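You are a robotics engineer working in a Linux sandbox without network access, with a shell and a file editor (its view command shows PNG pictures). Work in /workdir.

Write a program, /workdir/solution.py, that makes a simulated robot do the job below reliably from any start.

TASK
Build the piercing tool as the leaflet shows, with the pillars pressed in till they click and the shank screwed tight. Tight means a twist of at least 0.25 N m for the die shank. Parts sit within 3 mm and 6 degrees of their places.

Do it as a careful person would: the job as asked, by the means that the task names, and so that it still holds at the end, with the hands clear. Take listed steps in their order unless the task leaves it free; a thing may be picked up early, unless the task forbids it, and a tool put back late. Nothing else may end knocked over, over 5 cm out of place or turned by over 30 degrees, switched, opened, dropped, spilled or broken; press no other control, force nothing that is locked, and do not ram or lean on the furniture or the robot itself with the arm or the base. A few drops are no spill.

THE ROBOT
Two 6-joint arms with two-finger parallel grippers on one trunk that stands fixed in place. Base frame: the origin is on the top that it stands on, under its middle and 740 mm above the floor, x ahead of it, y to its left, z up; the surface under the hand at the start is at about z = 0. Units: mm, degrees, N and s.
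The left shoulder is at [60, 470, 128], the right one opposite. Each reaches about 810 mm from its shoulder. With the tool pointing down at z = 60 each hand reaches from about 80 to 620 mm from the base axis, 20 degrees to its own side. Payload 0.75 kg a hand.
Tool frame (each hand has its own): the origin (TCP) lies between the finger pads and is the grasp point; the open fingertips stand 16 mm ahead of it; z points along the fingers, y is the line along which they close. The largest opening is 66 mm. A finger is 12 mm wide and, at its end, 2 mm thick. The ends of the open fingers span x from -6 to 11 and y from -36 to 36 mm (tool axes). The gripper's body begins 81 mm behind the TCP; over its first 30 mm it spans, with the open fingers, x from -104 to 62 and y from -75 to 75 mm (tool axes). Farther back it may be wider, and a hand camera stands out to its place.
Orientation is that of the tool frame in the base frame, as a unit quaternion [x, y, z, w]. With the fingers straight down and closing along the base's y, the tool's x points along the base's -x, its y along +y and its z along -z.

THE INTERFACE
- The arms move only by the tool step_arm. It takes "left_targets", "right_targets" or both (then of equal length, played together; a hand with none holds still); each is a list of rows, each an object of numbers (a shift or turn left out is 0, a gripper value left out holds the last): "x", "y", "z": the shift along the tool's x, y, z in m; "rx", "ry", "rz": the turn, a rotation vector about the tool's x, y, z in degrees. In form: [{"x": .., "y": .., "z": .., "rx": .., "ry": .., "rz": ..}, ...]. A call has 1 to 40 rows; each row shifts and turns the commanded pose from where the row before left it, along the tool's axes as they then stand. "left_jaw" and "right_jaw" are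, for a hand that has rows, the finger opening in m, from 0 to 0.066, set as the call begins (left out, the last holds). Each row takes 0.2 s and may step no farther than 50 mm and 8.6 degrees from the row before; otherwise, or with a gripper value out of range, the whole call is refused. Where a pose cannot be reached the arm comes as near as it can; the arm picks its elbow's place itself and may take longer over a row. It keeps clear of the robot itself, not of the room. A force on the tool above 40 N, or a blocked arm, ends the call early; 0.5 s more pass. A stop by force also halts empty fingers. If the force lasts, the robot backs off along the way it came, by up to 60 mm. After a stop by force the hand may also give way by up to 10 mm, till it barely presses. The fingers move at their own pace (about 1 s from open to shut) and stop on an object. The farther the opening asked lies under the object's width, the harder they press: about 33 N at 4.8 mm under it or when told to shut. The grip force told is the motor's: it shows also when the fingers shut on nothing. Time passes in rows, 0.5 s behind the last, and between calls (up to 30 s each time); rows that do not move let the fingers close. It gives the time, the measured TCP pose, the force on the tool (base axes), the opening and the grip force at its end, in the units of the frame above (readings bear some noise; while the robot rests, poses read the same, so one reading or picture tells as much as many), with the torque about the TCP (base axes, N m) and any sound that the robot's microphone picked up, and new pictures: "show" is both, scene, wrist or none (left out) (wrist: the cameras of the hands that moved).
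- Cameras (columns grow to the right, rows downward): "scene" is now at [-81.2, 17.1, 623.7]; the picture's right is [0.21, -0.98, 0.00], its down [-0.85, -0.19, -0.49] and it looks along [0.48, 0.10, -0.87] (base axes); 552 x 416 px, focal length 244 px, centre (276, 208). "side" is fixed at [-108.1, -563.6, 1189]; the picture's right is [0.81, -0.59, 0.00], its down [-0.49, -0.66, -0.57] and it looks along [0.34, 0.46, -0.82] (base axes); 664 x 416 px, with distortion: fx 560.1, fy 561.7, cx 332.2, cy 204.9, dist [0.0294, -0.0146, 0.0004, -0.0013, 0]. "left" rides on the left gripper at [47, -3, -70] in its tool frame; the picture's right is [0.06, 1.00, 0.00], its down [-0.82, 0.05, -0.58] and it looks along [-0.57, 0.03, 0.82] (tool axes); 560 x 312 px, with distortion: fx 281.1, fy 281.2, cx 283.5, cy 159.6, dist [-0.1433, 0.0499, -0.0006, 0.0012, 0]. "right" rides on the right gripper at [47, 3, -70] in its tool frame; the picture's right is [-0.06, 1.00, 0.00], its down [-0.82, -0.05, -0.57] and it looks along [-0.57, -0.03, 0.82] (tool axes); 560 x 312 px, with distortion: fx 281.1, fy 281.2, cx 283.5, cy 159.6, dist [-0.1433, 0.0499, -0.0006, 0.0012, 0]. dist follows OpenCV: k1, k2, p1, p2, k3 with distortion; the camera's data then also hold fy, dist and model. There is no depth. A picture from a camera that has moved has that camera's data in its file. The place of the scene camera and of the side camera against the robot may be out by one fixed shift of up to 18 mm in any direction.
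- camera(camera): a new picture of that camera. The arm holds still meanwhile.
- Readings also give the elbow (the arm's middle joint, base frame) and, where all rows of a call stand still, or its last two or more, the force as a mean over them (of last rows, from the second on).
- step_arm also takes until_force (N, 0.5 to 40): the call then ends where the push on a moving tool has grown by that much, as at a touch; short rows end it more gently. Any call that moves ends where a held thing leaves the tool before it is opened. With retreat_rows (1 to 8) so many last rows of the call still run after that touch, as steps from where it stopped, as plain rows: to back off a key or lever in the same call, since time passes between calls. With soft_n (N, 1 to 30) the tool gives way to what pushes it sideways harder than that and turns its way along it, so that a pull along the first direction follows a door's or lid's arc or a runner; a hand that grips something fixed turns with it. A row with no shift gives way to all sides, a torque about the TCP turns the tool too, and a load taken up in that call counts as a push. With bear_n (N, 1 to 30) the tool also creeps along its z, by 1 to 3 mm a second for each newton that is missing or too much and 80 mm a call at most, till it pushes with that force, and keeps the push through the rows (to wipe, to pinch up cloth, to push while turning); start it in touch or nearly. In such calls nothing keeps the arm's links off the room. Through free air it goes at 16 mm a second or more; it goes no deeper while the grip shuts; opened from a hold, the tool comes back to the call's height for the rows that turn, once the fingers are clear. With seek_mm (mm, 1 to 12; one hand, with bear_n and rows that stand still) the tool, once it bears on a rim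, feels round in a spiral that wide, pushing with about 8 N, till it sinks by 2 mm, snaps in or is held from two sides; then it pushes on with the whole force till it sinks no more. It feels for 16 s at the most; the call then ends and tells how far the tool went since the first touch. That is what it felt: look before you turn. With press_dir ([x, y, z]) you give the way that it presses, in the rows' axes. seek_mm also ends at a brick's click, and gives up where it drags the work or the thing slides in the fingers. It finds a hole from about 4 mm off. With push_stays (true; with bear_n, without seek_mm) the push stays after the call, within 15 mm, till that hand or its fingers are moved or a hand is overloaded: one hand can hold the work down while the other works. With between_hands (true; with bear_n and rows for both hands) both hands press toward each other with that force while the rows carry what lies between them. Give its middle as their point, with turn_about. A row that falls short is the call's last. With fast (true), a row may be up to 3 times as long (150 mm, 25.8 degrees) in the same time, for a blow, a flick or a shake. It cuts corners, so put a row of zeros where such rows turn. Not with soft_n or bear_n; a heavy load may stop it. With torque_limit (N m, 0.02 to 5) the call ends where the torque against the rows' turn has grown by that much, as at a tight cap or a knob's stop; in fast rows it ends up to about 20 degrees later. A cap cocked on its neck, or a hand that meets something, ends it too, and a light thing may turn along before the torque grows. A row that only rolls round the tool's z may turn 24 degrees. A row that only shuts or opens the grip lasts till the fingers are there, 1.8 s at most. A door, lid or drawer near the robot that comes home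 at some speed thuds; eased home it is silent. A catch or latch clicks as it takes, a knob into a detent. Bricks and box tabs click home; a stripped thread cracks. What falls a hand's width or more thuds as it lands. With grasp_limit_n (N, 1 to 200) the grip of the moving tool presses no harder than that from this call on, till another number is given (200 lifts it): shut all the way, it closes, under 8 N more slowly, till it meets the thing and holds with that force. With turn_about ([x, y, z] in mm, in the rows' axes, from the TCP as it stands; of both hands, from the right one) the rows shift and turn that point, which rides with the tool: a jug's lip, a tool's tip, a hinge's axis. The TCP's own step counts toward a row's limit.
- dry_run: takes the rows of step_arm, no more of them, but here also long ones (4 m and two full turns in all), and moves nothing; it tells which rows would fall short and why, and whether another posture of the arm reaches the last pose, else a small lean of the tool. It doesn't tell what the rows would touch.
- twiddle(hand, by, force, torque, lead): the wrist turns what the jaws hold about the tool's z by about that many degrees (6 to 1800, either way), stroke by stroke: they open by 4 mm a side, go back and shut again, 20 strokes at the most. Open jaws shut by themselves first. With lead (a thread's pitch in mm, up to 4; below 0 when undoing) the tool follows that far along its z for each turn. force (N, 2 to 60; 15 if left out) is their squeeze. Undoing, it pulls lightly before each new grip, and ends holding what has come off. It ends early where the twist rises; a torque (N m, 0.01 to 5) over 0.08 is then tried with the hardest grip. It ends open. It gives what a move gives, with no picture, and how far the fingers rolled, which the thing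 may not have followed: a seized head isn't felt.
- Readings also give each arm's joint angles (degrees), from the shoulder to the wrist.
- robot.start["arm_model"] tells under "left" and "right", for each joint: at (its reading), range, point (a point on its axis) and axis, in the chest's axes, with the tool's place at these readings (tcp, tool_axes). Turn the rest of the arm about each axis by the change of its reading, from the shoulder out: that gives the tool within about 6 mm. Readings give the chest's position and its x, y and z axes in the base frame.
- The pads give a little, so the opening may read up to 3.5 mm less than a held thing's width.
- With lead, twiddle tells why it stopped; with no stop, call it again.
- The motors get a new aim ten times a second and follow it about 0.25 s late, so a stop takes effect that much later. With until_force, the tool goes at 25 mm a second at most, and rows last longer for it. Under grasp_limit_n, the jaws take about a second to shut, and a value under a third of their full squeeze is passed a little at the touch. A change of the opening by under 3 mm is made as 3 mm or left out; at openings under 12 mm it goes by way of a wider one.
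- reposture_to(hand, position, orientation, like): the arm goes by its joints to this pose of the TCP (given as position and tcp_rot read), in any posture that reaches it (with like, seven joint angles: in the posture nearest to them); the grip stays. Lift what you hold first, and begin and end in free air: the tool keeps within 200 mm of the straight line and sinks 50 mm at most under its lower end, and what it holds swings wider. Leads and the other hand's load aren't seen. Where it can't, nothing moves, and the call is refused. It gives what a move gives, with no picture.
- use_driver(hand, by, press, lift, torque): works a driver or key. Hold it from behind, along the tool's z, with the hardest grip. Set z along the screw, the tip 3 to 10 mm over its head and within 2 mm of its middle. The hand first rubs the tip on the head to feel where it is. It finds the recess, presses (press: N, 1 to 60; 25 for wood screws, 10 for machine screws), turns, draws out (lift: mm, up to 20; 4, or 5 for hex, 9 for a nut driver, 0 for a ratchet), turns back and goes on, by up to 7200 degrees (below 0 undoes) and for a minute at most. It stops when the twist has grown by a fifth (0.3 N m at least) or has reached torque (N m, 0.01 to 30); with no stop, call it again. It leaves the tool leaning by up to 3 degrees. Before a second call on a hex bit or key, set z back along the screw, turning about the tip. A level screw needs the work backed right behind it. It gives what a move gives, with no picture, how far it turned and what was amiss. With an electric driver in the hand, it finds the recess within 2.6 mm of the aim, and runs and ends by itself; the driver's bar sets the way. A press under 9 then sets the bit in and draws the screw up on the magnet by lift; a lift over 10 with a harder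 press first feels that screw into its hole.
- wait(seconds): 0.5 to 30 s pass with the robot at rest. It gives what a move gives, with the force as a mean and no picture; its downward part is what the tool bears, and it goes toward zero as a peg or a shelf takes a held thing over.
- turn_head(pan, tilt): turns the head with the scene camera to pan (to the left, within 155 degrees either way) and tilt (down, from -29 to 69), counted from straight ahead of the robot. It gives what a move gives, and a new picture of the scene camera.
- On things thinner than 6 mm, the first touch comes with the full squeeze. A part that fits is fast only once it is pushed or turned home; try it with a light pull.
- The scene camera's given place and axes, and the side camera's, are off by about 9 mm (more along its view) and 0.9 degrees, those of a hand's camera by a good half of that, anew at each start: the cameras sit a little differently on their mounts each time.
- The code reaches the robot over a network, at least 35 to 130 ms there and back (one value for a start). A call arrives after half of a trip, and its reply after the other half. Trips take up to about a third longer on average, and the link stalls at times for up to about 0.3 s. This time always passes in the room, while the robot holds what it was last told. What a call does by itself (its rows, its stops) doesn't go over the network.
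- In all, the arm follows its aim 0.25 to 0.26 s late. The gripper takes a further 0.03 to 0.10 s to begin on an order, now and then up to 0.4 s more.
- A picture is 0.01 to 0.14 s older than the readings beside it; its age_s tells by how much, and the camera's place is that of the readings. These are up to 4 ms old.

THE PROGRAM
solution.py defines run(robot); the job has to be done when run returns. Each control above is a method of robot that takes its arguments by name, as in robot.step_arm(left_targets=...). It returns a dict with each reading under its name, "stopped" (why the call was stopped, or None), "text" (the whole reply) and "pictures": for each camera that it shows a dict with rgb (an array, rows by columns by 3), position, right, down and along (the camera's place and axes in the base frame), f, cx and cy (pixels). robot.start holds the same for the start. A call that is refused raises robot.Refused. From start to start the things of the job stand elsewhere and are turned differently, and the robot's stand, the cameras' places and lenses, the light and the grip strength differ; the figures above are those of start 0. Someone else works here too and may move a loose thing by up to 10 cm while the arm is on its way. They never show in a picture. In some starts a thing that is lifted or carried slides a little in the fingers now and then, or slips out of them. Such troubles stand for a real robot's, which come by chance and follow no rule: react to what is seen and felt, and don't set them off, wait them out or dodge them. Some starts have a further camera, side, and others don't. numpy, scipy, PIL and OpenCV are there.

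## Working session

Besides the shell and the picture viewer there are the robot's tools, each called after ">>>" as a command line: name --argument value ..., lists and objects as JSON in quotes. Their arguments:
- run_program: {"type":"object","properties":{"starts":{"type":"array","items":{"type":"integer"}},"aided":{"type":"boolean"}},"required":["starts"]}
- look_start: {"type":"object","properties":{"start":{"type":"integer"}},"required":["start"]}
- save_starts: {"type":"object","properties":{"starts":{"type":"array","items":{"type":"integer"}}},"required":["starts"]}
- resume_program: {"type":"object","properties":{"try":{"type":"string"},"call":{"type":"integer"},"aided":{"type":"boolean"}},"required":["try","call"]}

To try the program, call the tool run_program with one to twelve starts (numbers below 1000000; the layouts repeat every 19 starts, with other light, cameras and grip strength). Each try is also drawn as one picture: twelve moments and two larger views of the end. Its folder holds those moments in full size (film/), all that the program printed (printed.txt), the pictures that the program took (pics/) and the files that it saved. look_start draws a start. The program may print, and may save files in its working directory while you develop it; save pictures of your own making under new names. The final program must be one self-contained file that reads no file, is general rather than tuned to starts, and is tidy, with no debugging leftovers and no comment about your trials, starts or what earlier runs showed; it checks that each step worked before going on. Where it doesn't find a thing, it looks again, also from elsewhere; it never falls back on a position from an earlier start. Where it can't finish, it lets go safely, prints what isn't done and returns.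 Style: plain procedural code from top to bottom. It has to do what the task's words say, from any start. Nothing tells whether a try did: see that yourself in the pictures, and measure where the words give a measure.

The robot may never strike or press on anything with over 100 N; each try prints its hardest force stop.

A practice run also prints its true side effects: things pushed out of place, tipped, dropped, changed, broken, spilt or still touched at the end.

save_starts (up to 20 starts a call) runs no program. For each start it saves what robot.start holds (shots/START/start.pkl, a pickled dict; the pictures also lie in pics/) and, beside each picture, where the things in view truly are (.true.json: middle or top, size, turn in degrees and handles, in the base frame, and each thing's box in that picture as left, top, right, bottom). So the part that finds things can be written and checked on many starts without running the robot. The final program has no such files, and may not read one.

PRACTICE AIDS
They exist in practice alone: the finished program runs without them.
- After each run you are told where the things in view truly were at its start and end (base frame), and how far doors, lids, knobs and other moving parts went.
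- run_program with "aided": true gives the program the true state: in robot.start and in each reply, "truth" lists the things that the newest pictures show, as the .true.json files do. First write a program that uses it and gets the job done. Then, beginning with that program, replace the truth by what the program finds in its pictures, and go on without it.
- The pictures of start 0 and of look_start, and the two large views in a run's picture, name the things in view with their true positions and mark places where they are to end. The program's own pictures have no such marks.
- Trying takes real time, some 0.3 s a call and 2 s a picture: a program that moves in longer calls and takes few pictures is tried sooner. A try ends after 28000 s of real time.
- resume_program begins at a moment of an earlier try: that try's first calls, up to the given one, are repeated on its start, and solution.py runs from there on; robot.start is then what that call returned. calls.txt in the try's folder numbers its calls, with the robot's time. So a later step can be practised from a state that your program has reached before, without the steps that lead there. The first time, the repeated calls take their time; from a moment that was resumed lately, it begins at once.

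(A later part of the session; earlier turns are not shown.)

>>> run_program --starts '[0,1,3,15]' --aided true

```text
start 0: the program crashed; ended at 1286 s after 637 calls; force stops 0; side effects: none; picture: runs/020_start0/film.png
truly, at the start (base frame, mm): die shoe middle [358.0, 71.0, 12.0], turned -94.0 degrees; die block middle [142.0, 210.0, 8.0], turned -36.0 degrees; stripper bridge middle [462.0, 282.0, 9.0], turned -111.0 degrees; punch plate middle [204.0, -118.0, 17.0], turned 91.0 degrees; dowel pin middle [354.0, -63.0, 31.0], turned -93.0 degrees; die button middle [375.0, 265.0, 11.0], turned -149.0 degrees; die spring middle [250.0, 112.0, 20.0], turned -110.0 degrees; pillar bush middle [469.0, -263.0, 12.0], turned 47.0 degrees; piercing punch middle [259.0, -99.0, 19.0], turned 97.0 degrees; dowel pin middle [352.0, -109.0, 31.0], turned -93.0 degrees; die button middle [402.0, -205.0, 11.0], turned -166.0 degrees; die spring middle [238.0, 202.0, 20.0], turned 84.0 degrees; pillar bush middle [483.0, 6.0, 12.0], turned 105.0 degrees; piercing punch middle [499.0, 104.0, 19.0], turned -38.0 degrees; die shank middle [228.0, 466.0, 21.0], turned -21.0 degrees; guide pillar middle [402.0, -65.0, 56.0], turned -93.0 degrees
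truly, at the end (base frame, mm): die shoe middle [357.0, 71.0, 12.0], turned -95.0 degrees; die block middle [357.0, 71.0, 32.0], turned -94.0 degrees; stripper bridge middle [357.0, 71.0, 49.0], turned -94.0 degrees; punch plate middle [357.0, 70.0, 91.0], turned 85.0 degrees; dowel pin middle [348.0, 104.0, 35.0], turned -128.0 degrees; die button middle [358.0, 86.0, 35.0], turned -140.0 degrees; die spring middle [352.0, 7.0, 44.0], turned -123.0 degrees; pillar bush middle [362.0, 134.0, 76.0], turned -22.0 degrees; piercing punch middle [259.0, -99.0, 19.0], turned 97.0 degrees; dowel pin middle [367.0, 38.0, 35.0], turned -38.0 degrees; die spring middle [363.0, 135.0, 44.0], turned 67.0 degrees; pillar bush middle [352.0, 6.0, 76.0], turned 101.0 degrees; piercing punch middle [499.0, 104.0, 19.0], turned -38.0 degrees; die shank middle [228.0, 466.0, 21.0], turned -21.0 degrees; guide pillar middle [352.0, 7.0, 54.0], turned -77.0 degrees; guide pillar middle [363.0, 134.0, 54.0], turned -93.0 degrees
TROUBLE 268 the right hand cannot reach
TROUBLE 637 no hand can take the punch to its place
Traceback (most recent call last):
  File "solution.py", line 1510, in run
    try: advance(task, places)
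         ~~~~~~~^^^^^^^^^^^^^^
  File "solution.py", line 1344, in advance
    move = next_move(task, places)
  File "solution.py", line 1338, in next_move
    raise Trouble(f'no hand can take the {task.name} to its place')
<run_path>.Trouble: no hand can take the punch to its place

During handling of the above exception, another exception occurred:

Traceback (most recent call last):
  File "solution.py", line 1515, in run
    if hand_pose(a)[Z, 3] < 150: glide(a, hand_pose(a) @ shift(z=-40))
                                 ~~~~~^^^^^^^^^^^^^^^^^^^^^^^^^^^^^^^^
  File "solution.py", line 733, in glide
    raise Trouble(f'the {arm.name} hand cannot reach')
<run_path>.Trouble: the right hand cannot reach

start 1: the program ran to its end; ended at 428 s after 210 calls; force stops 0; side effects: pd block is still touched; picture: runs/020_start1/film.png
truly, at the start (base frame, mm): die shoe middle [346.0, 1.0, 12.0], turned -88.0 degrees; die block middle [161.0, 123.0, 8.0], turned -164.0 degrees; stripper bridge middle [225.0, 262.0, 9.0], turned -165.0 degrees; punch plate middle [166.0, -123.0, 17.0], turned 11.0 degrees; dowel pin middle [423.0, -127.0, 31.0], turned -90.0 degrees; die button middle [517.0, 290.0, 11.0], turned -136.0 degrees; die spring middle [353.0, 234.0, 20.0], turned 152.0 degrees; pillar bush middle [492.0, -2.0, 12.0], turned 127.0 degrees; piercing punch middle [278.0, -115.0, 19.0], turned 3.0 degrees; dowel pin middle [423.0, -173.0, 31.0], turned -90.0 degrees; die button middle [322.0, 187.0, 11.0], turned -76.0 degrees; die spring middle [444.0, 284.0, 20.0], turned -63.0 degrees; pillar bush middle [339.0, -286.0, 12.0], turned 162.0 degrees; piercing punch middle [317.0, -199.0, 19.0], turned -150.0 degrees; die shank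 middle [263.0, 413.0, 21.0], turned -102.0 degrees; guide pillar middle [471.0, -127.0, 56.0], turned -90.0 degrees
truly, at the end (base frame, mm): die shoe middle [346.0, 1.0, 12.0], turned -88.0 degrees; die block middle [346.0, 1.0, 41.0], turned 92.0 degrees; stripper bridge middle [225.0, 262.0, 9.0], turned -165.0 degrees; punch plate middle [166.0, -123.0, 17.0], turned 11.0 degrees; dowel pin middle [363.0, -33.0, 29.0], turned -24.0 degrees; die button middle [517.0, 290.0, 11.0], turned -136.0 degrees; die spring middle [353.0, 234.0, 20.0], turned 152.0 degrees; pillar bush middle [492.0, -2.0, 12.0], turned 127.0 degrees; piercing punch middle [278.0, -115.0, 19.0], turned 3.0 degrees; dowel pin middle [333.0, 32.0, 35.0], turned -73.0 degrees; die button middle [322.0, 187.0, 11.0], turned -76.0 degrees; die spring middle [444.0, 284.0, 20.0], turned -63.0 degrees; pillar bush middle [339.0, -286.0, 12.0], turned 162.0 degrees; piercing punch middle [317.0, -199.0, 19.0], turned -150.0 degrees; die shank middle [263.0, 413.0, 21.0], turned -102.0 degrees; guide pillar middle [471.0, -127.0, 56.0], turned -90.0 degrees
TROUBLE 210 the left hand cannot reach

start 3: the program ran to its end; ended at 1036 s after 503 calls; force stops 0; side effects: none; picture: runs/020_start3/film.png
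truly, at the start (base frame, mm): die shoe middle [330.0, 207.0, 12.0], turned -98.0 degrees; die block middle [502.0, 522.0, 8.0], turned -68.0 degrees; stripper bridge middle [211.0, 371.0, 9.0], turned 177.0 degrees; punch plate middle [92.0, 159.0, 17.0], turned 139.0 degrees; dowel pin middle [395.0, 70.0, 31.0], turned -91.0 degrees; die button middle [388.0, -27.0, 11.0], turned 58.0 degrees; die spring middle [306.0, 422.0, 20.0], turned 160.0 degrees; pillar bush middle [469.0, 171.0, 12.0], turned 89.0 degrees; piercing punch middle [320.0, -31.0, 19.0], turned 158.0 degrees; dowel pin middle [395.0, 24.0, 31.0], turned -91.0 degrees; die button middle [491.0, 306.0, 11.0], turned 103.0 degrees; die spring middle [382.0, 520.0, 20.0], turned 169.0 degrees; pillar bush middle [131.0, 291.0, 12.0], turned 172.0 degrees; piercing punch middle [506.0, 263.0, 19.0], turned 58.0 degrees; die shank middle [435.0, 384.0, 21.0], turned 86.0 degrees; guide pillar middle [443.0, 70.0, 56.0], turned -91.0 degrees
truly, at the end (base frame, mm): die shoe middle [330.0, 207.0, 12.0], turned -98.0 degrees; die block middle [330.0, 207.0, 32.0], turned -99.0 degrees; stripper bridge middle [329.0, 208.0, 49.0], turned 82.0 degrees; punch plate middle [329.0, 207.0, 86.0], turned 82.0 degrees; dowel pin middle [337.0, 174.0, 35.0], turned -141.0 degrees; die button middle [327.0, 192.0, 37.0], turned 9.0 degrees; die spring middle [321.0, 144.0, 44.0], turned 67.0 degrees; pillar bush middle [321.0, 144.0, 76.0], turned 52.0 degrees; piercing punch middle [320.0, -31.0, 19.0], turned 158.0 degrees; dowel pin middle [322.0, 240.0, 35.0], turned -155.0 degrees; die button middle [332.0, 222.0, 35.0], turned 126.0 degrees; die spring middle [339.0, 269.0, 44.0], turned 82.0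 degrees; pillar bush middle [339.0, 270.0, 76.0], turned -156.0 degrees; piercing punch middle [506.0, 263.0, 19.0], turned 58.0 degrees; die shank middle [435.0, 384.0, 21.0], turned 86.0 degrees; guide pillar middle [321.0, 143.0, 54.0], turned -126.0 degrees
TROUBLE 502 no hand can take the punch to its place
TROUBLE 503 no hand can take the punch to its place
TROUBLE 503 no hand can take the punch to its place

start 15: the program ran to its end; ended at 1086 s after 549 calls; force stops 0; side effects: pd spring1 is still touched; picture: runs/020_start15/film.png
truly, at the start (base frame, mm): die shoe middle [340.0, 13.0, 12.0], turned -89.0 degrees; die block middle [257.0, 230.0, 8.0], turned 68.0 degrees; stripper bridge middle [347.0, 217.0, 9.0], turned -86.0 degrees; punch plate middle [141.0, -18.0, 17.0], turned 55.0 degrees; dowel pin middle [375.0, -126.0, 31.0], turned -95.0 degrees; die button middle [411.0, 191.0, 11.0], turned -94.0 degrees; die spring middle [126.0, 226.0, 20.0], turned 131.0 degrees; pillar bush middle [196.0, -156.0, 12.0], turned 37.0 degrees; piercing punch middle [251.0, -105.0, 19.0], turned 30.0 degrees; dowel pin middle [371.0, -172.0, 31.0], turned -95.0 degrees; die button middle [479.0, -62.0, 11.0], turned -174.0 degrees; die spring middle [387.0, 340.0, 20.0], turned -71.0 degrees; pillar bush middle [464.0, 22.0, 12.0], turned -92.0 degrees; piercing punch middle [392.0, -276.0, 19.0], turned -139.0 degrees; die shank middle [147.0, 139.0, 21.0], turned -56.0 degrees; guide pillar middle [423.0, -130.0, 56.0], turned -95.0 degrees
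truly, at the end (base frame, mm): die shoe middle [340.0, 13.0, 12.0], turned -89.0 degrees; die block middle [338.0, 12.0, 32.0], turned 88.0 degrees; stripper bridge middle [341.0, 13.0, 49.0], turned -89.0 degrees; punch plate middle [141.0, -18.0, 17.0], turned 55.0 degrees; dowel pin middle [341.0, -36.0, 29.0], turned 88.0 degrees; die button middle [337.0, -4.0, 35.0], turned -149.0 degrees; die spring middle [339.0, 77.0, 44.0], turned 140.0 degrees; pillar bush middle [196.0, -156.0, 12.0], turned 37.0 degrees; piercing punch middle [251.0, -105.0, 19.0], turned 30.0 degrees; dowel pin middle [328.0, 44.0, 35.0], turned -58.0 degrees; die button middle [338.0, 27.0, 36.0], turned -119.0 degrees; die spring middle [342.0, -48.0, 61.0], turned -125.0 degrees; pillar bush middle [464.0, 22.0, 12.0], turned -92.0 degrees; piercing punch middle [392.0, -276.0, 19.0], turned -139.0 degrees; die shank middle [147.0, 139.0, 21.0], turned -56.0 degrees; guide pillar middle [330.0, -91.0, 35.0], turned -11.0 degrees
TROUBLE 549 the left hand cannot reach
```

```bash
cd /workdir; for s in 0 1 3 15; do echo "--- $s"; grep -E "====|placed|TROUBLE|PRESS|CHEAT|!|set down" runs/020_start$s/log.txt | cut -c1-200; done
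```

```text
--- 0
==== dowel right 8 0.8 t 52.6
placed dowel tilt 8 h 10.4 [-0.09 -0.07 2.37] err [-0.2 0.6 -7.6] z 10 tilt 0/0.4
==== dowel left 16 1.5 t 118.5
placed dowel tilt 16 h 10.4 [-0.17 -0.06 10.37] err [0. 0.1 0.4] z 10 tilt 0/0.2
==== block left 0 2.2 t 181.1
placed block tilt 0 h 24.6 [0.29 0.09 23.95] err [0.3 0.2 -0.1] z 24 tilt 0/0.6 yaw -1.0/-0.2
==== button left 0 2.4 t 240.1
placed button tilt 0 h 26.1 [0.05 0.08 24.2] err [-0. 0.9 0.1] z 24 tilt 0/1.4
==== button right 8 1.6 relay t 306.9
set down err [1. 0.9 -0.] z 0 tilt 0/0.0
==== button left 0 2.1 t 357.8
placed button tilt 0 h 25.8 [-0.22 -0.22 24.32] err [0.2 1.3 0.3] z 24 tilt 0/2.6
==== bridge left 0 2.2 t 437.4
placed bridge tilt 0 h 40.6 [0.14 -0.39 40.38] err [0. 0.7 -0.4] z 40 tilt 0/0.9 yaw 0.0/0.0
==== pillar right 0 0.6 t 489.2
TROUBLE the right hand cannot reach
==== pillar left 0 0.7 t 545.6
placed pillar tilt 0 h 7.1 [-0.02 0.15 5.8] ?
! 324 step_arm {'heard': 'snap'}
PRESS True
==== pillar right 0 0.4 t 656.7
placed pillar tilt 0 h 6.2 [0.06 -0.01 6.01] err [0.2 1.4 1.] z 5 tilt 0/0.5
! 366 step_arm {'heard': 'snap'}
PRESS True
==== spring left 0 0.6 t 740.5
placed spring tilt 0 h 24.6 [0.25 -0.09 24.08] err [0. 1.1 0.1] z 24 tilt 0/0.8
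==== spring left 0 0.8 t 812.5
placed spring tilt 0 h 24.6 [-0.53 0.11 24.34] err [-0.5 -0.7 0.3] z 24 tilt 0/1.0
==== bush left 16 2.0 t 881.3
placed bush tilt 16 h 64.4 [0.05 -0.03 64.43] err [-0.2 1.3 -0.1] z 64 tilt 0/0.7
==== bush right 16 5.0 relay t 948.3
set down err [1.3 0.9 -0.5] z 0 tilt 0/0.0
==== bush left 0 0.9 t 1003.9
placed bush tilt 0 h 64.7 [-0.17 -0.05 64.56] err [-0.1 0.4 0.1] z 64 tilt 0/0.3
==== plate right 24 4.6 t 1065.7
placed plate tilt 24 h 66.0 [0.86 0.17 73.86] err [-0.7 0.7 -0.2] z 70 tilt 2/2.2 yaw -1.0/-0.4
TROUBLE no hand can take the punch to its place
--- 1
==== dowel right 0 0.6 t 53.0
placed dowel tilt 0 h 10.4 [0. 0. 10.36] err [0.5 -2.9 6.4] z 24 tilt 90/0.0
==== dowel right 8 0.7 t 168.7
placed dowel tilt 8 h 11.0 [-0.12 -0.09 10.49] err [0.2 0. 0.5] z 10 tilt 1/0.7
==== block left 0 2.5 t 243.3
TROUBLE the left hand cannot reach
--- 3
==== dowel left 0 0.6 t 49.8
placed dowel tilt 0 h 10.7 [0.05 -0. 10.29] err [-0.8 0.3 0.3] z 10 tilt 0/0.4
==== dowel left 0 0.7 t 106.6
placed dowel tilt 0 h 10.6 [0.08 0.11 10.56] err [-0.3 -0.4 0.6] z 10 tilt 0/0.2
==== block left 0 2.5 t 199.3
placed block tilt 0 h 24.0 [-0.13 -0.44 24.05] err [-0.3 0.6 0.] z 24 tilt 0/0.6 yaw 0.0/0.0
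==== button left 0 2.5 t 260.5
placed button tilt 0 h 25.3 [0.1 0.14 24.06] err [-0.3 0.2 0.3] z 24 tilt 0/1.3
==== button left 8 3.7 t 321.4
placed button tilt 8 h 27.2 [0.02 0.22 26.6] err [-0.3 0.1 0.6] z 26 tilt 2/2.0
==== bridge left 0 3.7 t 422.9
placed bridge tilt 0 h 40.5 [-0.51 -0.49 40.63] err [0.3 0.7 -0.1] z 40 tilt 0/0.8 yaw 0.0/-0.0
==== pillar left 8 0.9 t 479.9
placed pillar tilt 8 h 6.2 [0.05 0.23 5.66] err [0.4 0.3 0.7] z 5 tilt 0/0.1
! 273 step_arm {'heard': 'snap'}
PRESS True
==== pillar left 8 1.1 t 559.5
placed pillar tilt 8 h 5.6 [-0. -0.01 5.87] ?
! 312 step_arm {'heard': 'snap'}
PRESS True
==== spring left 0 0.6 t 641.5
placed spring tilt 0 h 24.7 [0.04 -0.23 24.32] err [0.2 0.5 0.3] z 24 tilt 0/1.0
==== spring left 0 0.9 t 715.2
placed spring tilt 0 h 24.9 [0.37 0.05 24.26] err [-0.9 -0.5 0.3] z 24 tilt 0/0.7
==== bush left 0 0.9 t 796.5
placed bush tilt 0 h 64.5 [0.33 -0.12 64.43] err [-0.3 -0.2 -0.1] z 64 tilt 0/0.6
==== bush left 0 2.1 t 856.7
placed bush tilt 0 h 64.6 [-0.08 -0.29 64.62] err [-0.6 0.4 0.1] z 64 tilt 0/0.9
==== plate left 0 2.0 t 913.9
placed plate tilt 0 h 68.8 [-0.4 -0.73 69.39] err [-0.5 0.3 0.4] z 69 tilt 0/0.3 yaw 0.0/-0.0
TROUBLE no hand can take the punch to its place
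TROUBLE no hand can take the punch to its place
TROUBLE no hand can take the punch to its place
--- 15
==== dowel right 0 0.7 t 53.3
placed dowel tilt 0 h 6.6 [-0.05 -0.28 4.37] err [-6.9 4.2 -14.] z 19 tilt 29/9.8
==== dowel right 8 0.7 t 161.4
placed dowel tilt 8 h 10.7 [0.18 -0.07 10.5] err [-0.6 -0.6 0.5] z 10 tilt 0/0.1
==== block left 0 2.3 t 228.1
placed block tilt 0 h 24.4 [-0.44 -0.25 23.96] err [-0.4 -0.3 -0.] z 24 tilt 0/0.2 yaw 0.0/-0.0
==== button left 0 2.2 t 461.2
placed button tilt 0 h 25.9 [0.11 0.21 24.22] err [-0.5 0.7 0.1] z 24 tilt 0/1.9
==== button right 8 2.8 t 516.8
placed button tilt 8 h 25.3 [0.37 -0.21 24.65] err [-1.7 0.5 -0.3] z 24 tilt 3/3.4
==== bridge left 0 1.9 t 595.3
placed bridge tilt 0 h 40.3 [-0.05 0.5 40.3] err [-0.1 -0.6 -0.5] z 40 tilt 0/0.4 yaw 0.0/0.2
==== pillar right 0 0.6 t 653.1
placed pillar tilt 0 h 5.5 [0. 0. 4.76] ?
PRESS False
==== pillar right 16 1.5 t 854.2
placed pillar tilt 16 h 5.8 [-0.2 0.15 5.19] ?
! 458 step_arm {'heard': 'snap'}
PRESS True
==== spring left 0 0.7 t 936.1
placed spring tilt 0 h 25.1 [-0.12 0.16 24.33] err [-0.1 -0.3 0.3] z 24 tilt 0/0.8
==== spring left 16 2.0 t 1009.1
TROUBLE the left hand cannot reach
```

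View /workdir/runs/020_start0/film.png

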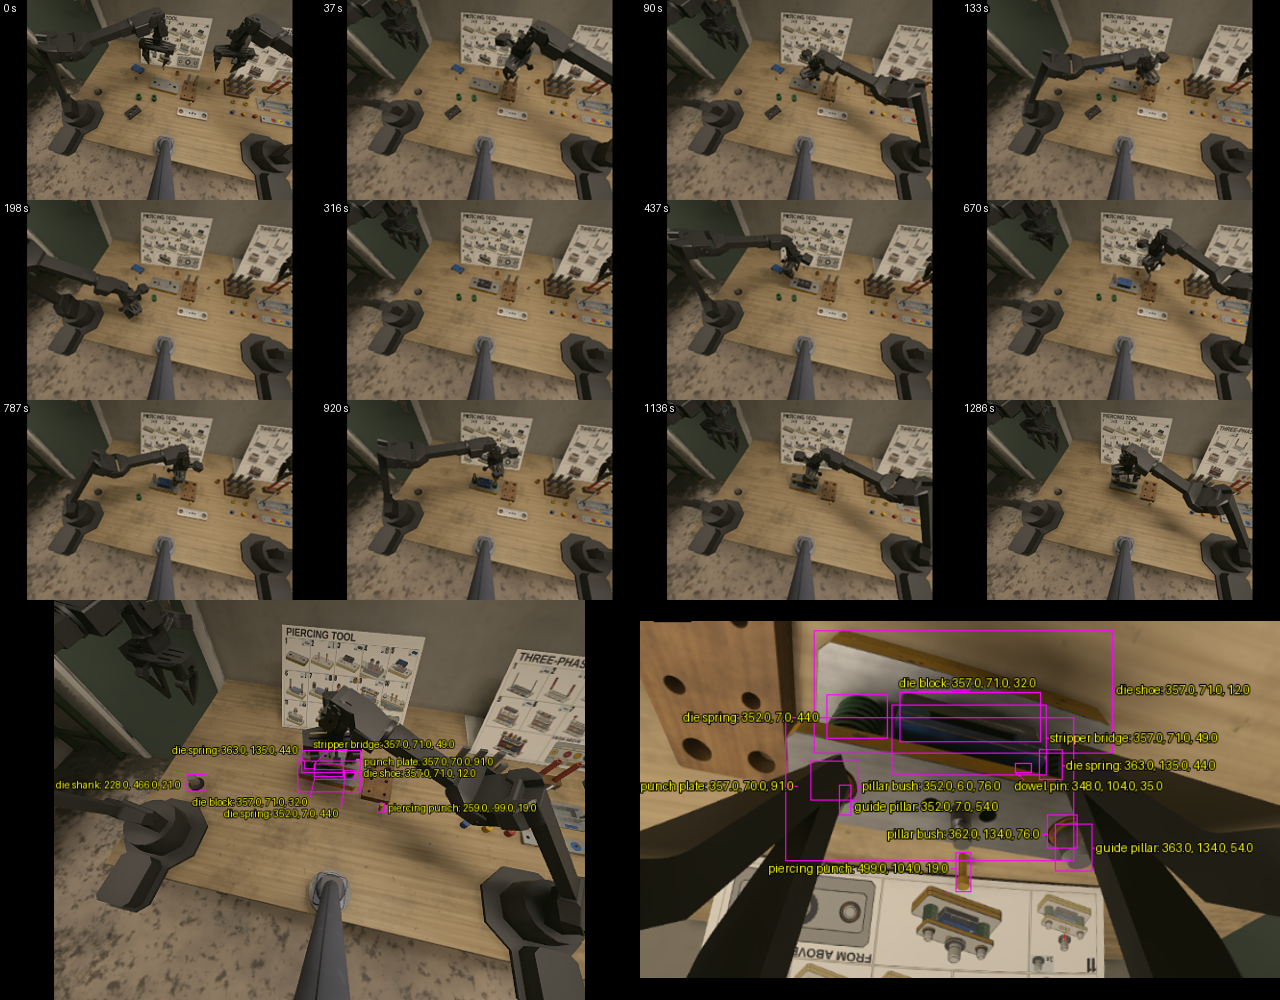

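```bash
cd /workdir; for s in 0 1 3 15; do ls -l --time-style=full-iso runs/020_start$s/o*.jpg | sed -n '1p;$p' | awk '{print $7, $9}'; done; sed -n '/==== dowel/,/placed/p' runs/020_start1/log.txt | head -75 | cut -c1-190
```

```text
11:03:10.293476292 runs/020_start0/o0006.jpg
11:45:42.951135017 runs/020_start0/o0637.jpg
11:03:08.636255715 runs/020_start1/o0006.jpg
11:14:14.998450263 runs/020_start1/o0210.jpg
11:03:09.011108052 runs/020_start3/o0006.jpg
11:32:22.752710566 runs/020_start3/o0502.jpg
11:03:10.998184905 runs/020_start15/o0006.jpg
11:35:13.848730454 runs/020_start15/o0549.jpg
==== dowel right 0 0.6 t 53.0
19 r n17 [427. -127. 113.] miss [0.8 -0.1 -3.1] F [-4. -0. -1.] w 49.9
20 LOOK r [-1.2 -1.8 1.5 -0.1 0. -0.] rack:0.90/2.6/1.7 dowel:0.70/0.7/0.5 pillar:0.68/1.0/0.8 dowel:0.85/0.7/0.5 pillar:0.77/0.8/0.5
21 r n4 [427. -126. 88.] miss [0.6 0.8 2.6] F [1. 0. 1.] w 24.0
22 LOOK r [-0.1 0.1 0.2 0. 0. 0.] rack:0.93/0.8/0.5 dowel:0.83/0.7/0.5 pillar:0.56/0.9/0.3 dowel:0.80/0.7/0.5
23 r n7 [427. -127. 59.] miss [0.1 0.5 2.8] F [1. 0. 1.] w 24.0
24 LOOK r [-0.1 0. 0. -0. 0. 0.] rack:0.96/1.0/0.5 dowel:0.84/0.8/0.5 pillar:0.93/0.8/0.7 dowel:0.86/0.8/0.2
25 r n6 [426. -127. 51.] miss [-0.4 0.3 0.4] F [0. 1. 0.] w 24.0
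closed 8.5
27 r n7 [427. -129. 75.] miss [-1. -1. -1.1] F [-0. 0. -2.] w 8.5 push -1.0
28 LOOK r [-0.1 -0. 0.1 -0. -0. 0.] err [0.8 -2. -0.] z 31 tilt 0/5.7 rack:0.98/0.7/0.5 dowel:0.61/7.0/1.7 pillar:0.62/1.0/0.8 dowel:0.77/0.7/0.3
29 r n16 miss [1.6 0.8 -1.] F [1. -0. 1.] w 8.5 foot [30.5 12.3 37.] err [0.9 -1.7 -1.] z 37 tilt 6/0.3
30 LOOK r [0. 0. -0.2 0. 0. 0.] err [2. -3.2 -2.] z 37 tilt 6/10.4 shoe:0.95/2.1/0.7 rack:0.92/0.8/0.8 dowel:0.60/6.4/1.8
31 r n4 miss [-0.1 -1.2 0.7] F [5. 2. -1.] w 8.5 foot [32.8 13. 32.7] err [2. -2.9 -3.3] z 35 tilt 15/0.5
32 LOOK r [-0.2 -0.1 0.1 0.1 0. -0.] err [2.7 -4.6 -4.3] z 35 tilt 15/10.2 shoe:0.98/1.7/0.9 rack:0.91/0.8/0.4 dowel:0.59/6.5/2.1
33 r n5 miss [-0.8 0.8 1.4] F [5. -1. -1.] w 8.5 foot [32.2 10.9 29.4] err [2.7 -4.9 -4.6] z 34 tilt 25/0.5
34 r n2 miss [0. 0.8 0.3] F [-3. -0. -0.] w 8.5 foot [31.5 11.4 28.3] err [2.1 -4.5 -4.7] z 33 tilt 25/0.4
35 r n2 miss [1.3 -0.1 0.9] F [1. -1. 1.] w 8.5 foot [30.7 13. 28.9] err [2.3 -4. -4.1] z 33 tilt 26/0.5
36 r n5 miss [0.3 -0.8 -0.2] F [-0. -0. 1.] w 8.5 push 0.0 foot [32.1 12.9 22.8] err [2.7 -5.1 -4.2] z 27 tilt 26/0.5
37 r n2 miss [-1.2 -0.1 -1.6] F [-1. 0. 5.] w 8.5 push 1.0 foot [32.9 11. 18.7] err [2.6 -4.8 -4.3] z 23 tilt 26/0.6
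38 r n2 miss [-0.7 0.4 0.8] F [-5. 0. 3.] w 8.5 push 1.0 foot [32.4 11.2 18.8] err [2. -4.6 -4.2] z 23 tilt 25/0.5
39 r n2 miss [-0.7 0.4 0.8] F [-4. 1. 2.] w 8.5 push 1.0 foot [32.3 11.2 18.8] err [1.9 -4.6 -4.2] z 23 tilt 25/0.6
40 r n2 miss [-0.5 0.2 0.9] F [-2. 0. 6.] w 8.5 push 2.5 foot [32.2 11.4 18.9] err [2.8 -4.4 -4.1] z 23 tilt 25/0.8
41 r n11 miss [-0.9 -7.5 0.4] F [-5. -0. 5.] w 8.5 push 2.5 foot [37.7 17.7 18.4] err [4.8 -2.4 -4.6] z 23 tilt 28/0.9
42 LOOK r [-0.1 -0.2 0.5 -0.1 0. -0.] err [4.3 -2.1 -5.2] z 23 tilt 28/0.7 shoe:0.97/2.1/0.9 dowel:0.50/1.4/0.8 bush:0.84/0.9/0.8 spring:0.85/0.5/0.7
43 LOOK r [-0. 0. 0. -0. -0. -0.] err [3.1 -1.4 -4.2] z 23 tilt 28/10.9 shoe:0.95/0.6/0.6 dowel:0.69/6.5/1.6 bush:0.85/0.4/0.3 spring:0.87/0.2/0.5
44 r n4 miss [-0.4 -0.7 1.8] F [-5. -1. -1.] w 8.5 push -1.0 foot [31.7 19.1 28.8] err [3.2 -2.1 -4.2] z 32 tilt 18/0.7
45 r n11 miss [-1.3 -2.1 -0.7] F [-5. 0. -0.] w 8.5 foot [34.4 12.9 31.3] err [1.9 -2.9 -3.7] z 35 tilt 17/0.2
46 LOOK r [-0.2 0.2 -0.2 0. -0. 0.] err [1.8 -5. -3.6] z 35 tilt 17/7.2 shoe:0.99/1.9/0.8 rack:0.91/0.8/0.7 dowel:0.55/6.5/2.4
47 r n5 miss [-0. 1.3 -0.1] F [4. -1. -0.] w 8.5 foot [31.3 10.7 27.9] err [1.9 -5. -4.1] z 32 tilt 24/0.7
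48 r n2 miss [0.1 -0.4 -0.3] F [5. -0. -1.] w 8.5 foot [32.1 12.3 27.7] err [1.6 -4.4 -4.3] z 32 tilt 24/0.6
49 r n4 miss [-0.8 -0.6 -0.1] F [0. -1. 1.] w 8.5 push 0.0 foot [33.1 12. 22.9] err [1.5 -4.7 -4.1] z 27 tilt 23/0.6
50 r n2 miss [-1.6 0.8 -1.2] F [-1. -2. 5.] w 8.5 push 1.0 foot [32.8 9.9 19.2] err [2.4 -4.6 -3.8] z 23 tilt 23/1.1
51 r n2 miss [-0.2 0.6 1.1] F [1. -1. 7.] w 8.5 push 1.0 foot [32.3 10.4 19.1] err [1.9 -4.3 -3.9] z 23 tilt 24/0.8
52 r n2 miss [-0.5 1.1 1.1] F [-3. -1. 2.] w 8.5 push 1.0 foot [31.9 10.3 19.1] err [1.5 -4.4 -3.9] z 23 tilt 24/0.8
53 r n2 miss [0. 1.3 1.1] F [-2. -0. 5.] w 8.5 push 2.5 foot [31. 10.6 19.1] err [1.8 -4.1 -3.9] z 23 tilt 24/0.9
54 r n11 miss [0.1 -4.8 1.] F [-3. -1. 6.] w 8.5 push 2.5 foot [34.7 15.6 19.] err [4. -2.4 -4.] z 23 tilt 24/0.4
55 LOOK r [0. -0.5 -0.1 -0. -0. -0.] err [4.2 -2. -3.9] z 23 tilt 24/0.6 shoe:1.00/1.7/0.8 dowel:0.59/1.4/0.4 bush:0.88/0.8/0.5 spring:0.81/0.5/0.7
56 LOOK r [0. 0. -0. -0. -0. 0.] err [5.1 -2.1 -3.8] z 23 tilt 24/1.1 shoe:1.00/0.6/0.2 dowel:0.52/1.3/0.6 bush:0.85/0.4/0.5 spring:0.82/0.2/0.4
threaded
57 r n3 miss [0.6 -1.5 4.] F [-6. -0. 6.] w 8.5 push 1.0 foot [33. 17.3 19.3] err [4.6 -2.1 -3.7] z 23 tilt 24/1.0
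58 r n2 miss [0.3 -0.8 1.5] F [-2. 0. 5.] w 8.5 push 2.5 foot [33.1 17.3 19.3] err [4.6 -2. -3.7] z 23 tilt 24/1.0
59 r n11 miss [-0. 5.4 0.3] F [-2. 0. 5.] w 8.5 push 2.5 foot [29.4 10.7 18.1] err [3.2 -5.2 -4.9] z 23 tilt 29/0.9
60 LOOK r [-0.1 0.3 0.2 0. 0. -0.] err [2.9 -5.3 -5.8] z 23 tilt 29/1.0 shoe:0.90/2.0/0.5 rack:0.89/0.8/0.6 dowel:0.45/1.5/1.5
61 r n2 miss [-1.5 2. 0.1] F [-4. 1. 8.] w 8.7 push 4.0 foot [30.1 7.9 15.8] err [3. -5.9 -6.2] z 23 tilt 34/1.0
62 r n11 miss [-1.7 -8.6 -0.5] F [-2. -2. 6.] w 8.7 push 4.0 foot [38.3 14.8 13.8] err [7.2 -3.3 -7.2] z 23 tilt 39/1.0
63 LOOK r [-0.2 -0.1 -0. -0. -0.1 0.] err [6.7 -3.1 -10.7] z 23 tilt 39/2.4 shoe:0.93/1.7/0.8 dowel:0.53/6.3/1.2 bush:0.91/0.8/0.4 spring:0.85/0.5/1.3
65 r n6 [358. -45. 90.] miss [0.3 -2.2 -1.3] F [4. -0. 0.] w 18.8
66 r n8 [370. -85. 83.] miss [-0. -0.7 0.3] F [-3. -0. -0.] w 66.0
67 LOOK r [0.4 0. 0.2 0. 0. -0.] shoe:0.90/1.2/0.5 block:0.79/0.4/0.4 bridge:0.85/0.4/1.2 plate:0.86/1.0/0.5 dowel:0.10/4.3/4.3 button:0.73/0.3/0.8 spring:1.00/0.3/0.4 bush:0.94/0.5/0.9 punc
68 r n24 [303. -40. 82.] miss [-0.1 2.1 -1.3] F [-2. -0. -0.] w 66.0
69 LOOK r [0.3 -0. -0.1 0.1 0. -0.1] shoe:0.96/1.5/0.8 rack:0.98/0.6/0.3 dowel:0.35/4.3/4.2 bush:0.82/0.4/0.6
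70 r n13 [329. -77. 84.] miss [-0.4 -1.2 0.7] F [3. 0. -1.] w 66.0
71 LOOK r [-0. -0.1 0.1 0. 0.1 0.1] shoe:0.95/1.2/0.6 rack:0.98/0.7/0.7 dowel:0.33/4.3/2.9 spring:0.85/0.4/0.3 bush:0.86/0.3/0.5 spring:1.00/0.3/0.5
72 r n22 [404. -62. 82.] miss [-1.4 0.6 -0.6] F [-4. -0. -0.] w 66.0
73 LOOK r [-0.1 -0.4 -0.6 -0.1 -0.1 -0.1] shoe:0.92/1.6/0.8 rack:0.94/0.8/0.6 block:0.96/0.5/0.5 bridge:0.79/0.4/0.9 dowel:0.17/4.3/2.9 bush:0.89/0.8/1.0
75 r n48 [313. 3. 84.] miss [0.9 1.3 0.9] F [1. 0. 1.] w 66.0
76 LOOK r [-0.3 0.4 0.4 0. -0. 0.1] shoe:0.93/1.8/0.7 rack:1.00/0.4/0.3 plate:0.87/0.9/1.0 dowel:0.20/4.3/2.5 pillar:1.00/0.3/0.0 bush:0.83/0.3/0.3 punch:0.79/0.4/0.6 dowel:0.88/0.3/0.1
placed dowel tilt 0 h 10.4 [0. 0. 10.36] err [0.5 -2.9 6.4] z 24 tilt 90/0.0
==== dowel right 8 0.7 t 168.7
77 r n20 [416. -176. 115.] miss [-0.7 0.8 -1.6] F [4. 0. 0.] w 49.9
78 LOOK r [0.2 -0.4 0.4 -0.1 -0. 0.] shoe:0.84/2.1/0.7 rack:0.91/0.8/0.9 pillar:0.68/0.7/0.6 dowel:0.85/0.5/0.4 pillar:0.74/0.8/0.5
79 r n4 [422. -175. 86.] miss [0.9 -1.3 0.2] F [0. 0. 1.] w 24.0
80 LOOK r [-0.1 -0.1 0.1 -0. 0. -0.] shoe:1.00/1.1/0.2 rack:0.88/0.6/0.5 pillar:0.59/0.7/0.3 dowel:0.93/0.6/0.4 pillar:0.76/0.8/0.2
81 r n6 [425. -173. 58.] miss [0.2 -0.2 0.9] F [0. 0. 1.] w 24.0
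82 LOOK r [-0.2 -0.1 -0.1 0. 0. 0.1] rack:0.89/1.0/0.8 pillar:0.89/0.7/0.4 dowel:0.86/0.8/0.6
83 r n5 [426. -172. 51.] miss [0.2 -0.5 -0.6] F [1. 0. 2.] w 24.0
closed 8.7
85 r n7 [427. -172. 77.] miss [1.2 0. 0.3] F [1. 1. -2.] w 8.7 push -1.0
86 LOOK r [0.3 0.1 -0.2 -0. 0. -0.] err [1.2 -0.7 -0.1] z 33 tilt 0/0.5 shoe:1.00/1.0/0.4 rack:0.85/0.6/1.3 pillar:0.74/0.7/0.2 dowel:0.87/3.1/1.3
87 r n23 miss [-0.4 -1.6 3.9] F [1. -0. -1.] w 8.7 foot [-30.8 -10.7 41.9] err [0.6 0.1 -0.1] z 42 tilt 0/0.1
88 LOOK r [-0.1 0.3 -0.5 0. 0. -0.2] err [0.2 -0. 0.5] z 42 tilt 0/0.2 shoe:0.91/1.7/0.6 dowel:0.18/6.8/3.3 button:0.84/0.7/0.4 dowel:0.75/0.8/0.4
89 r n4 miss [0.6 -0.4 -2.6] F [1. 0. 1.] w 8.7 foot [-32.2 -11.4 29.4] err [0.1 -0.6 0.4] z 29 tilt 0/0.3
90 LOOK r [-0. -0. 0.1 0. -0. 0.] err [0.8 -0.6 0.3] z 28 tilt 0/5.3 shoe:0.93/0.8/0.5 dowel:0.10/7.8/3.2 dowel:0.70/6.4/1.1
91 r n3 miss [-0.8 0.9 -1.6] F [5. -1. 0.] w 8.7 foot [-31.4 -13.2 26.4] err [0.9 -1.1 -0.6] z 26 tilt 5/0.6
```

```bash
cd /workdir; cat > dev/mont.py <<'EOF'
import sys, cv2, numpy as np, glob
# usage: mont.py RUN out cols crop(x0,y0,x1,y1|all) n...
run, out, cols, crop = sys.argv[1:5]; cols = int(cols)
ims = []
for n in sys.argv[5:]:
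    im = cv2.imread('/workdir/runs/%s/o%04d.jpg' % (run, int(n)))
    if crop != 'all':
        x0, y0, x1, y1 = map(int, crop.split(',')); im = im[y0:y1, x0:x1].copy()
        s = 1400 / cols / im.shape[1]; im = cv2.resize(im, None, fx=s, fy=s, interpolation=cv2.INTER_CUBIC)
        cv2.putText(im, n, (5, 20), 0, 0.7, (0, 255, 255), 2)
    ims.append(im)
while len(ims) % cols: ims.append(0 * ims[0])
cv2.imwrite('/workdir/v/%s.png' % out, np.vstack([np.hstack(ims[i:i + cols]) for i in range(0, len(ims), cols)]))
EOF
python dev/mont.py 020_start1 a 3 300,130,560,400 24 28 30 32 86 90; ls runs/020_start1/pics | head -5; ls runs/020_start1/pics | wc -l; du -sh runs; df -h /workdir | tail -1
```

```text
000_left.json
000_left.png
000_right.json
000_right.png
000_scene.json
142
939M	runs
/dev/vda        252G  2.7G   79G   4% /
```

View /workdir/v/a.png

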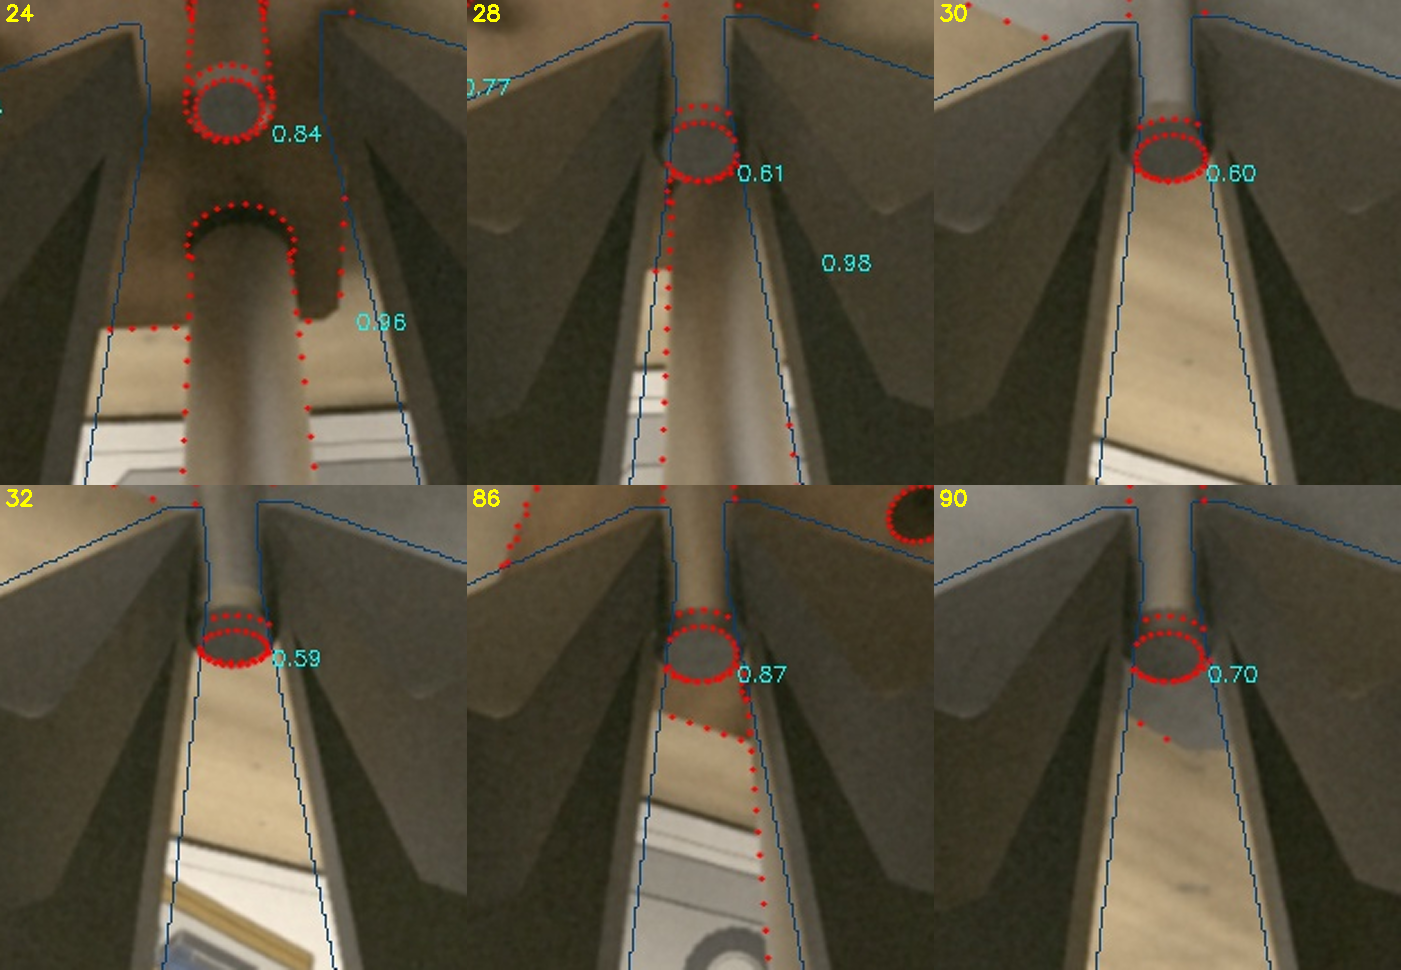

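```bash
cd /workdir; python dev/mont.py 020_start1 a 3 320,20,540,260 28 30 32 86 88 90
```

```text
(no output)
```

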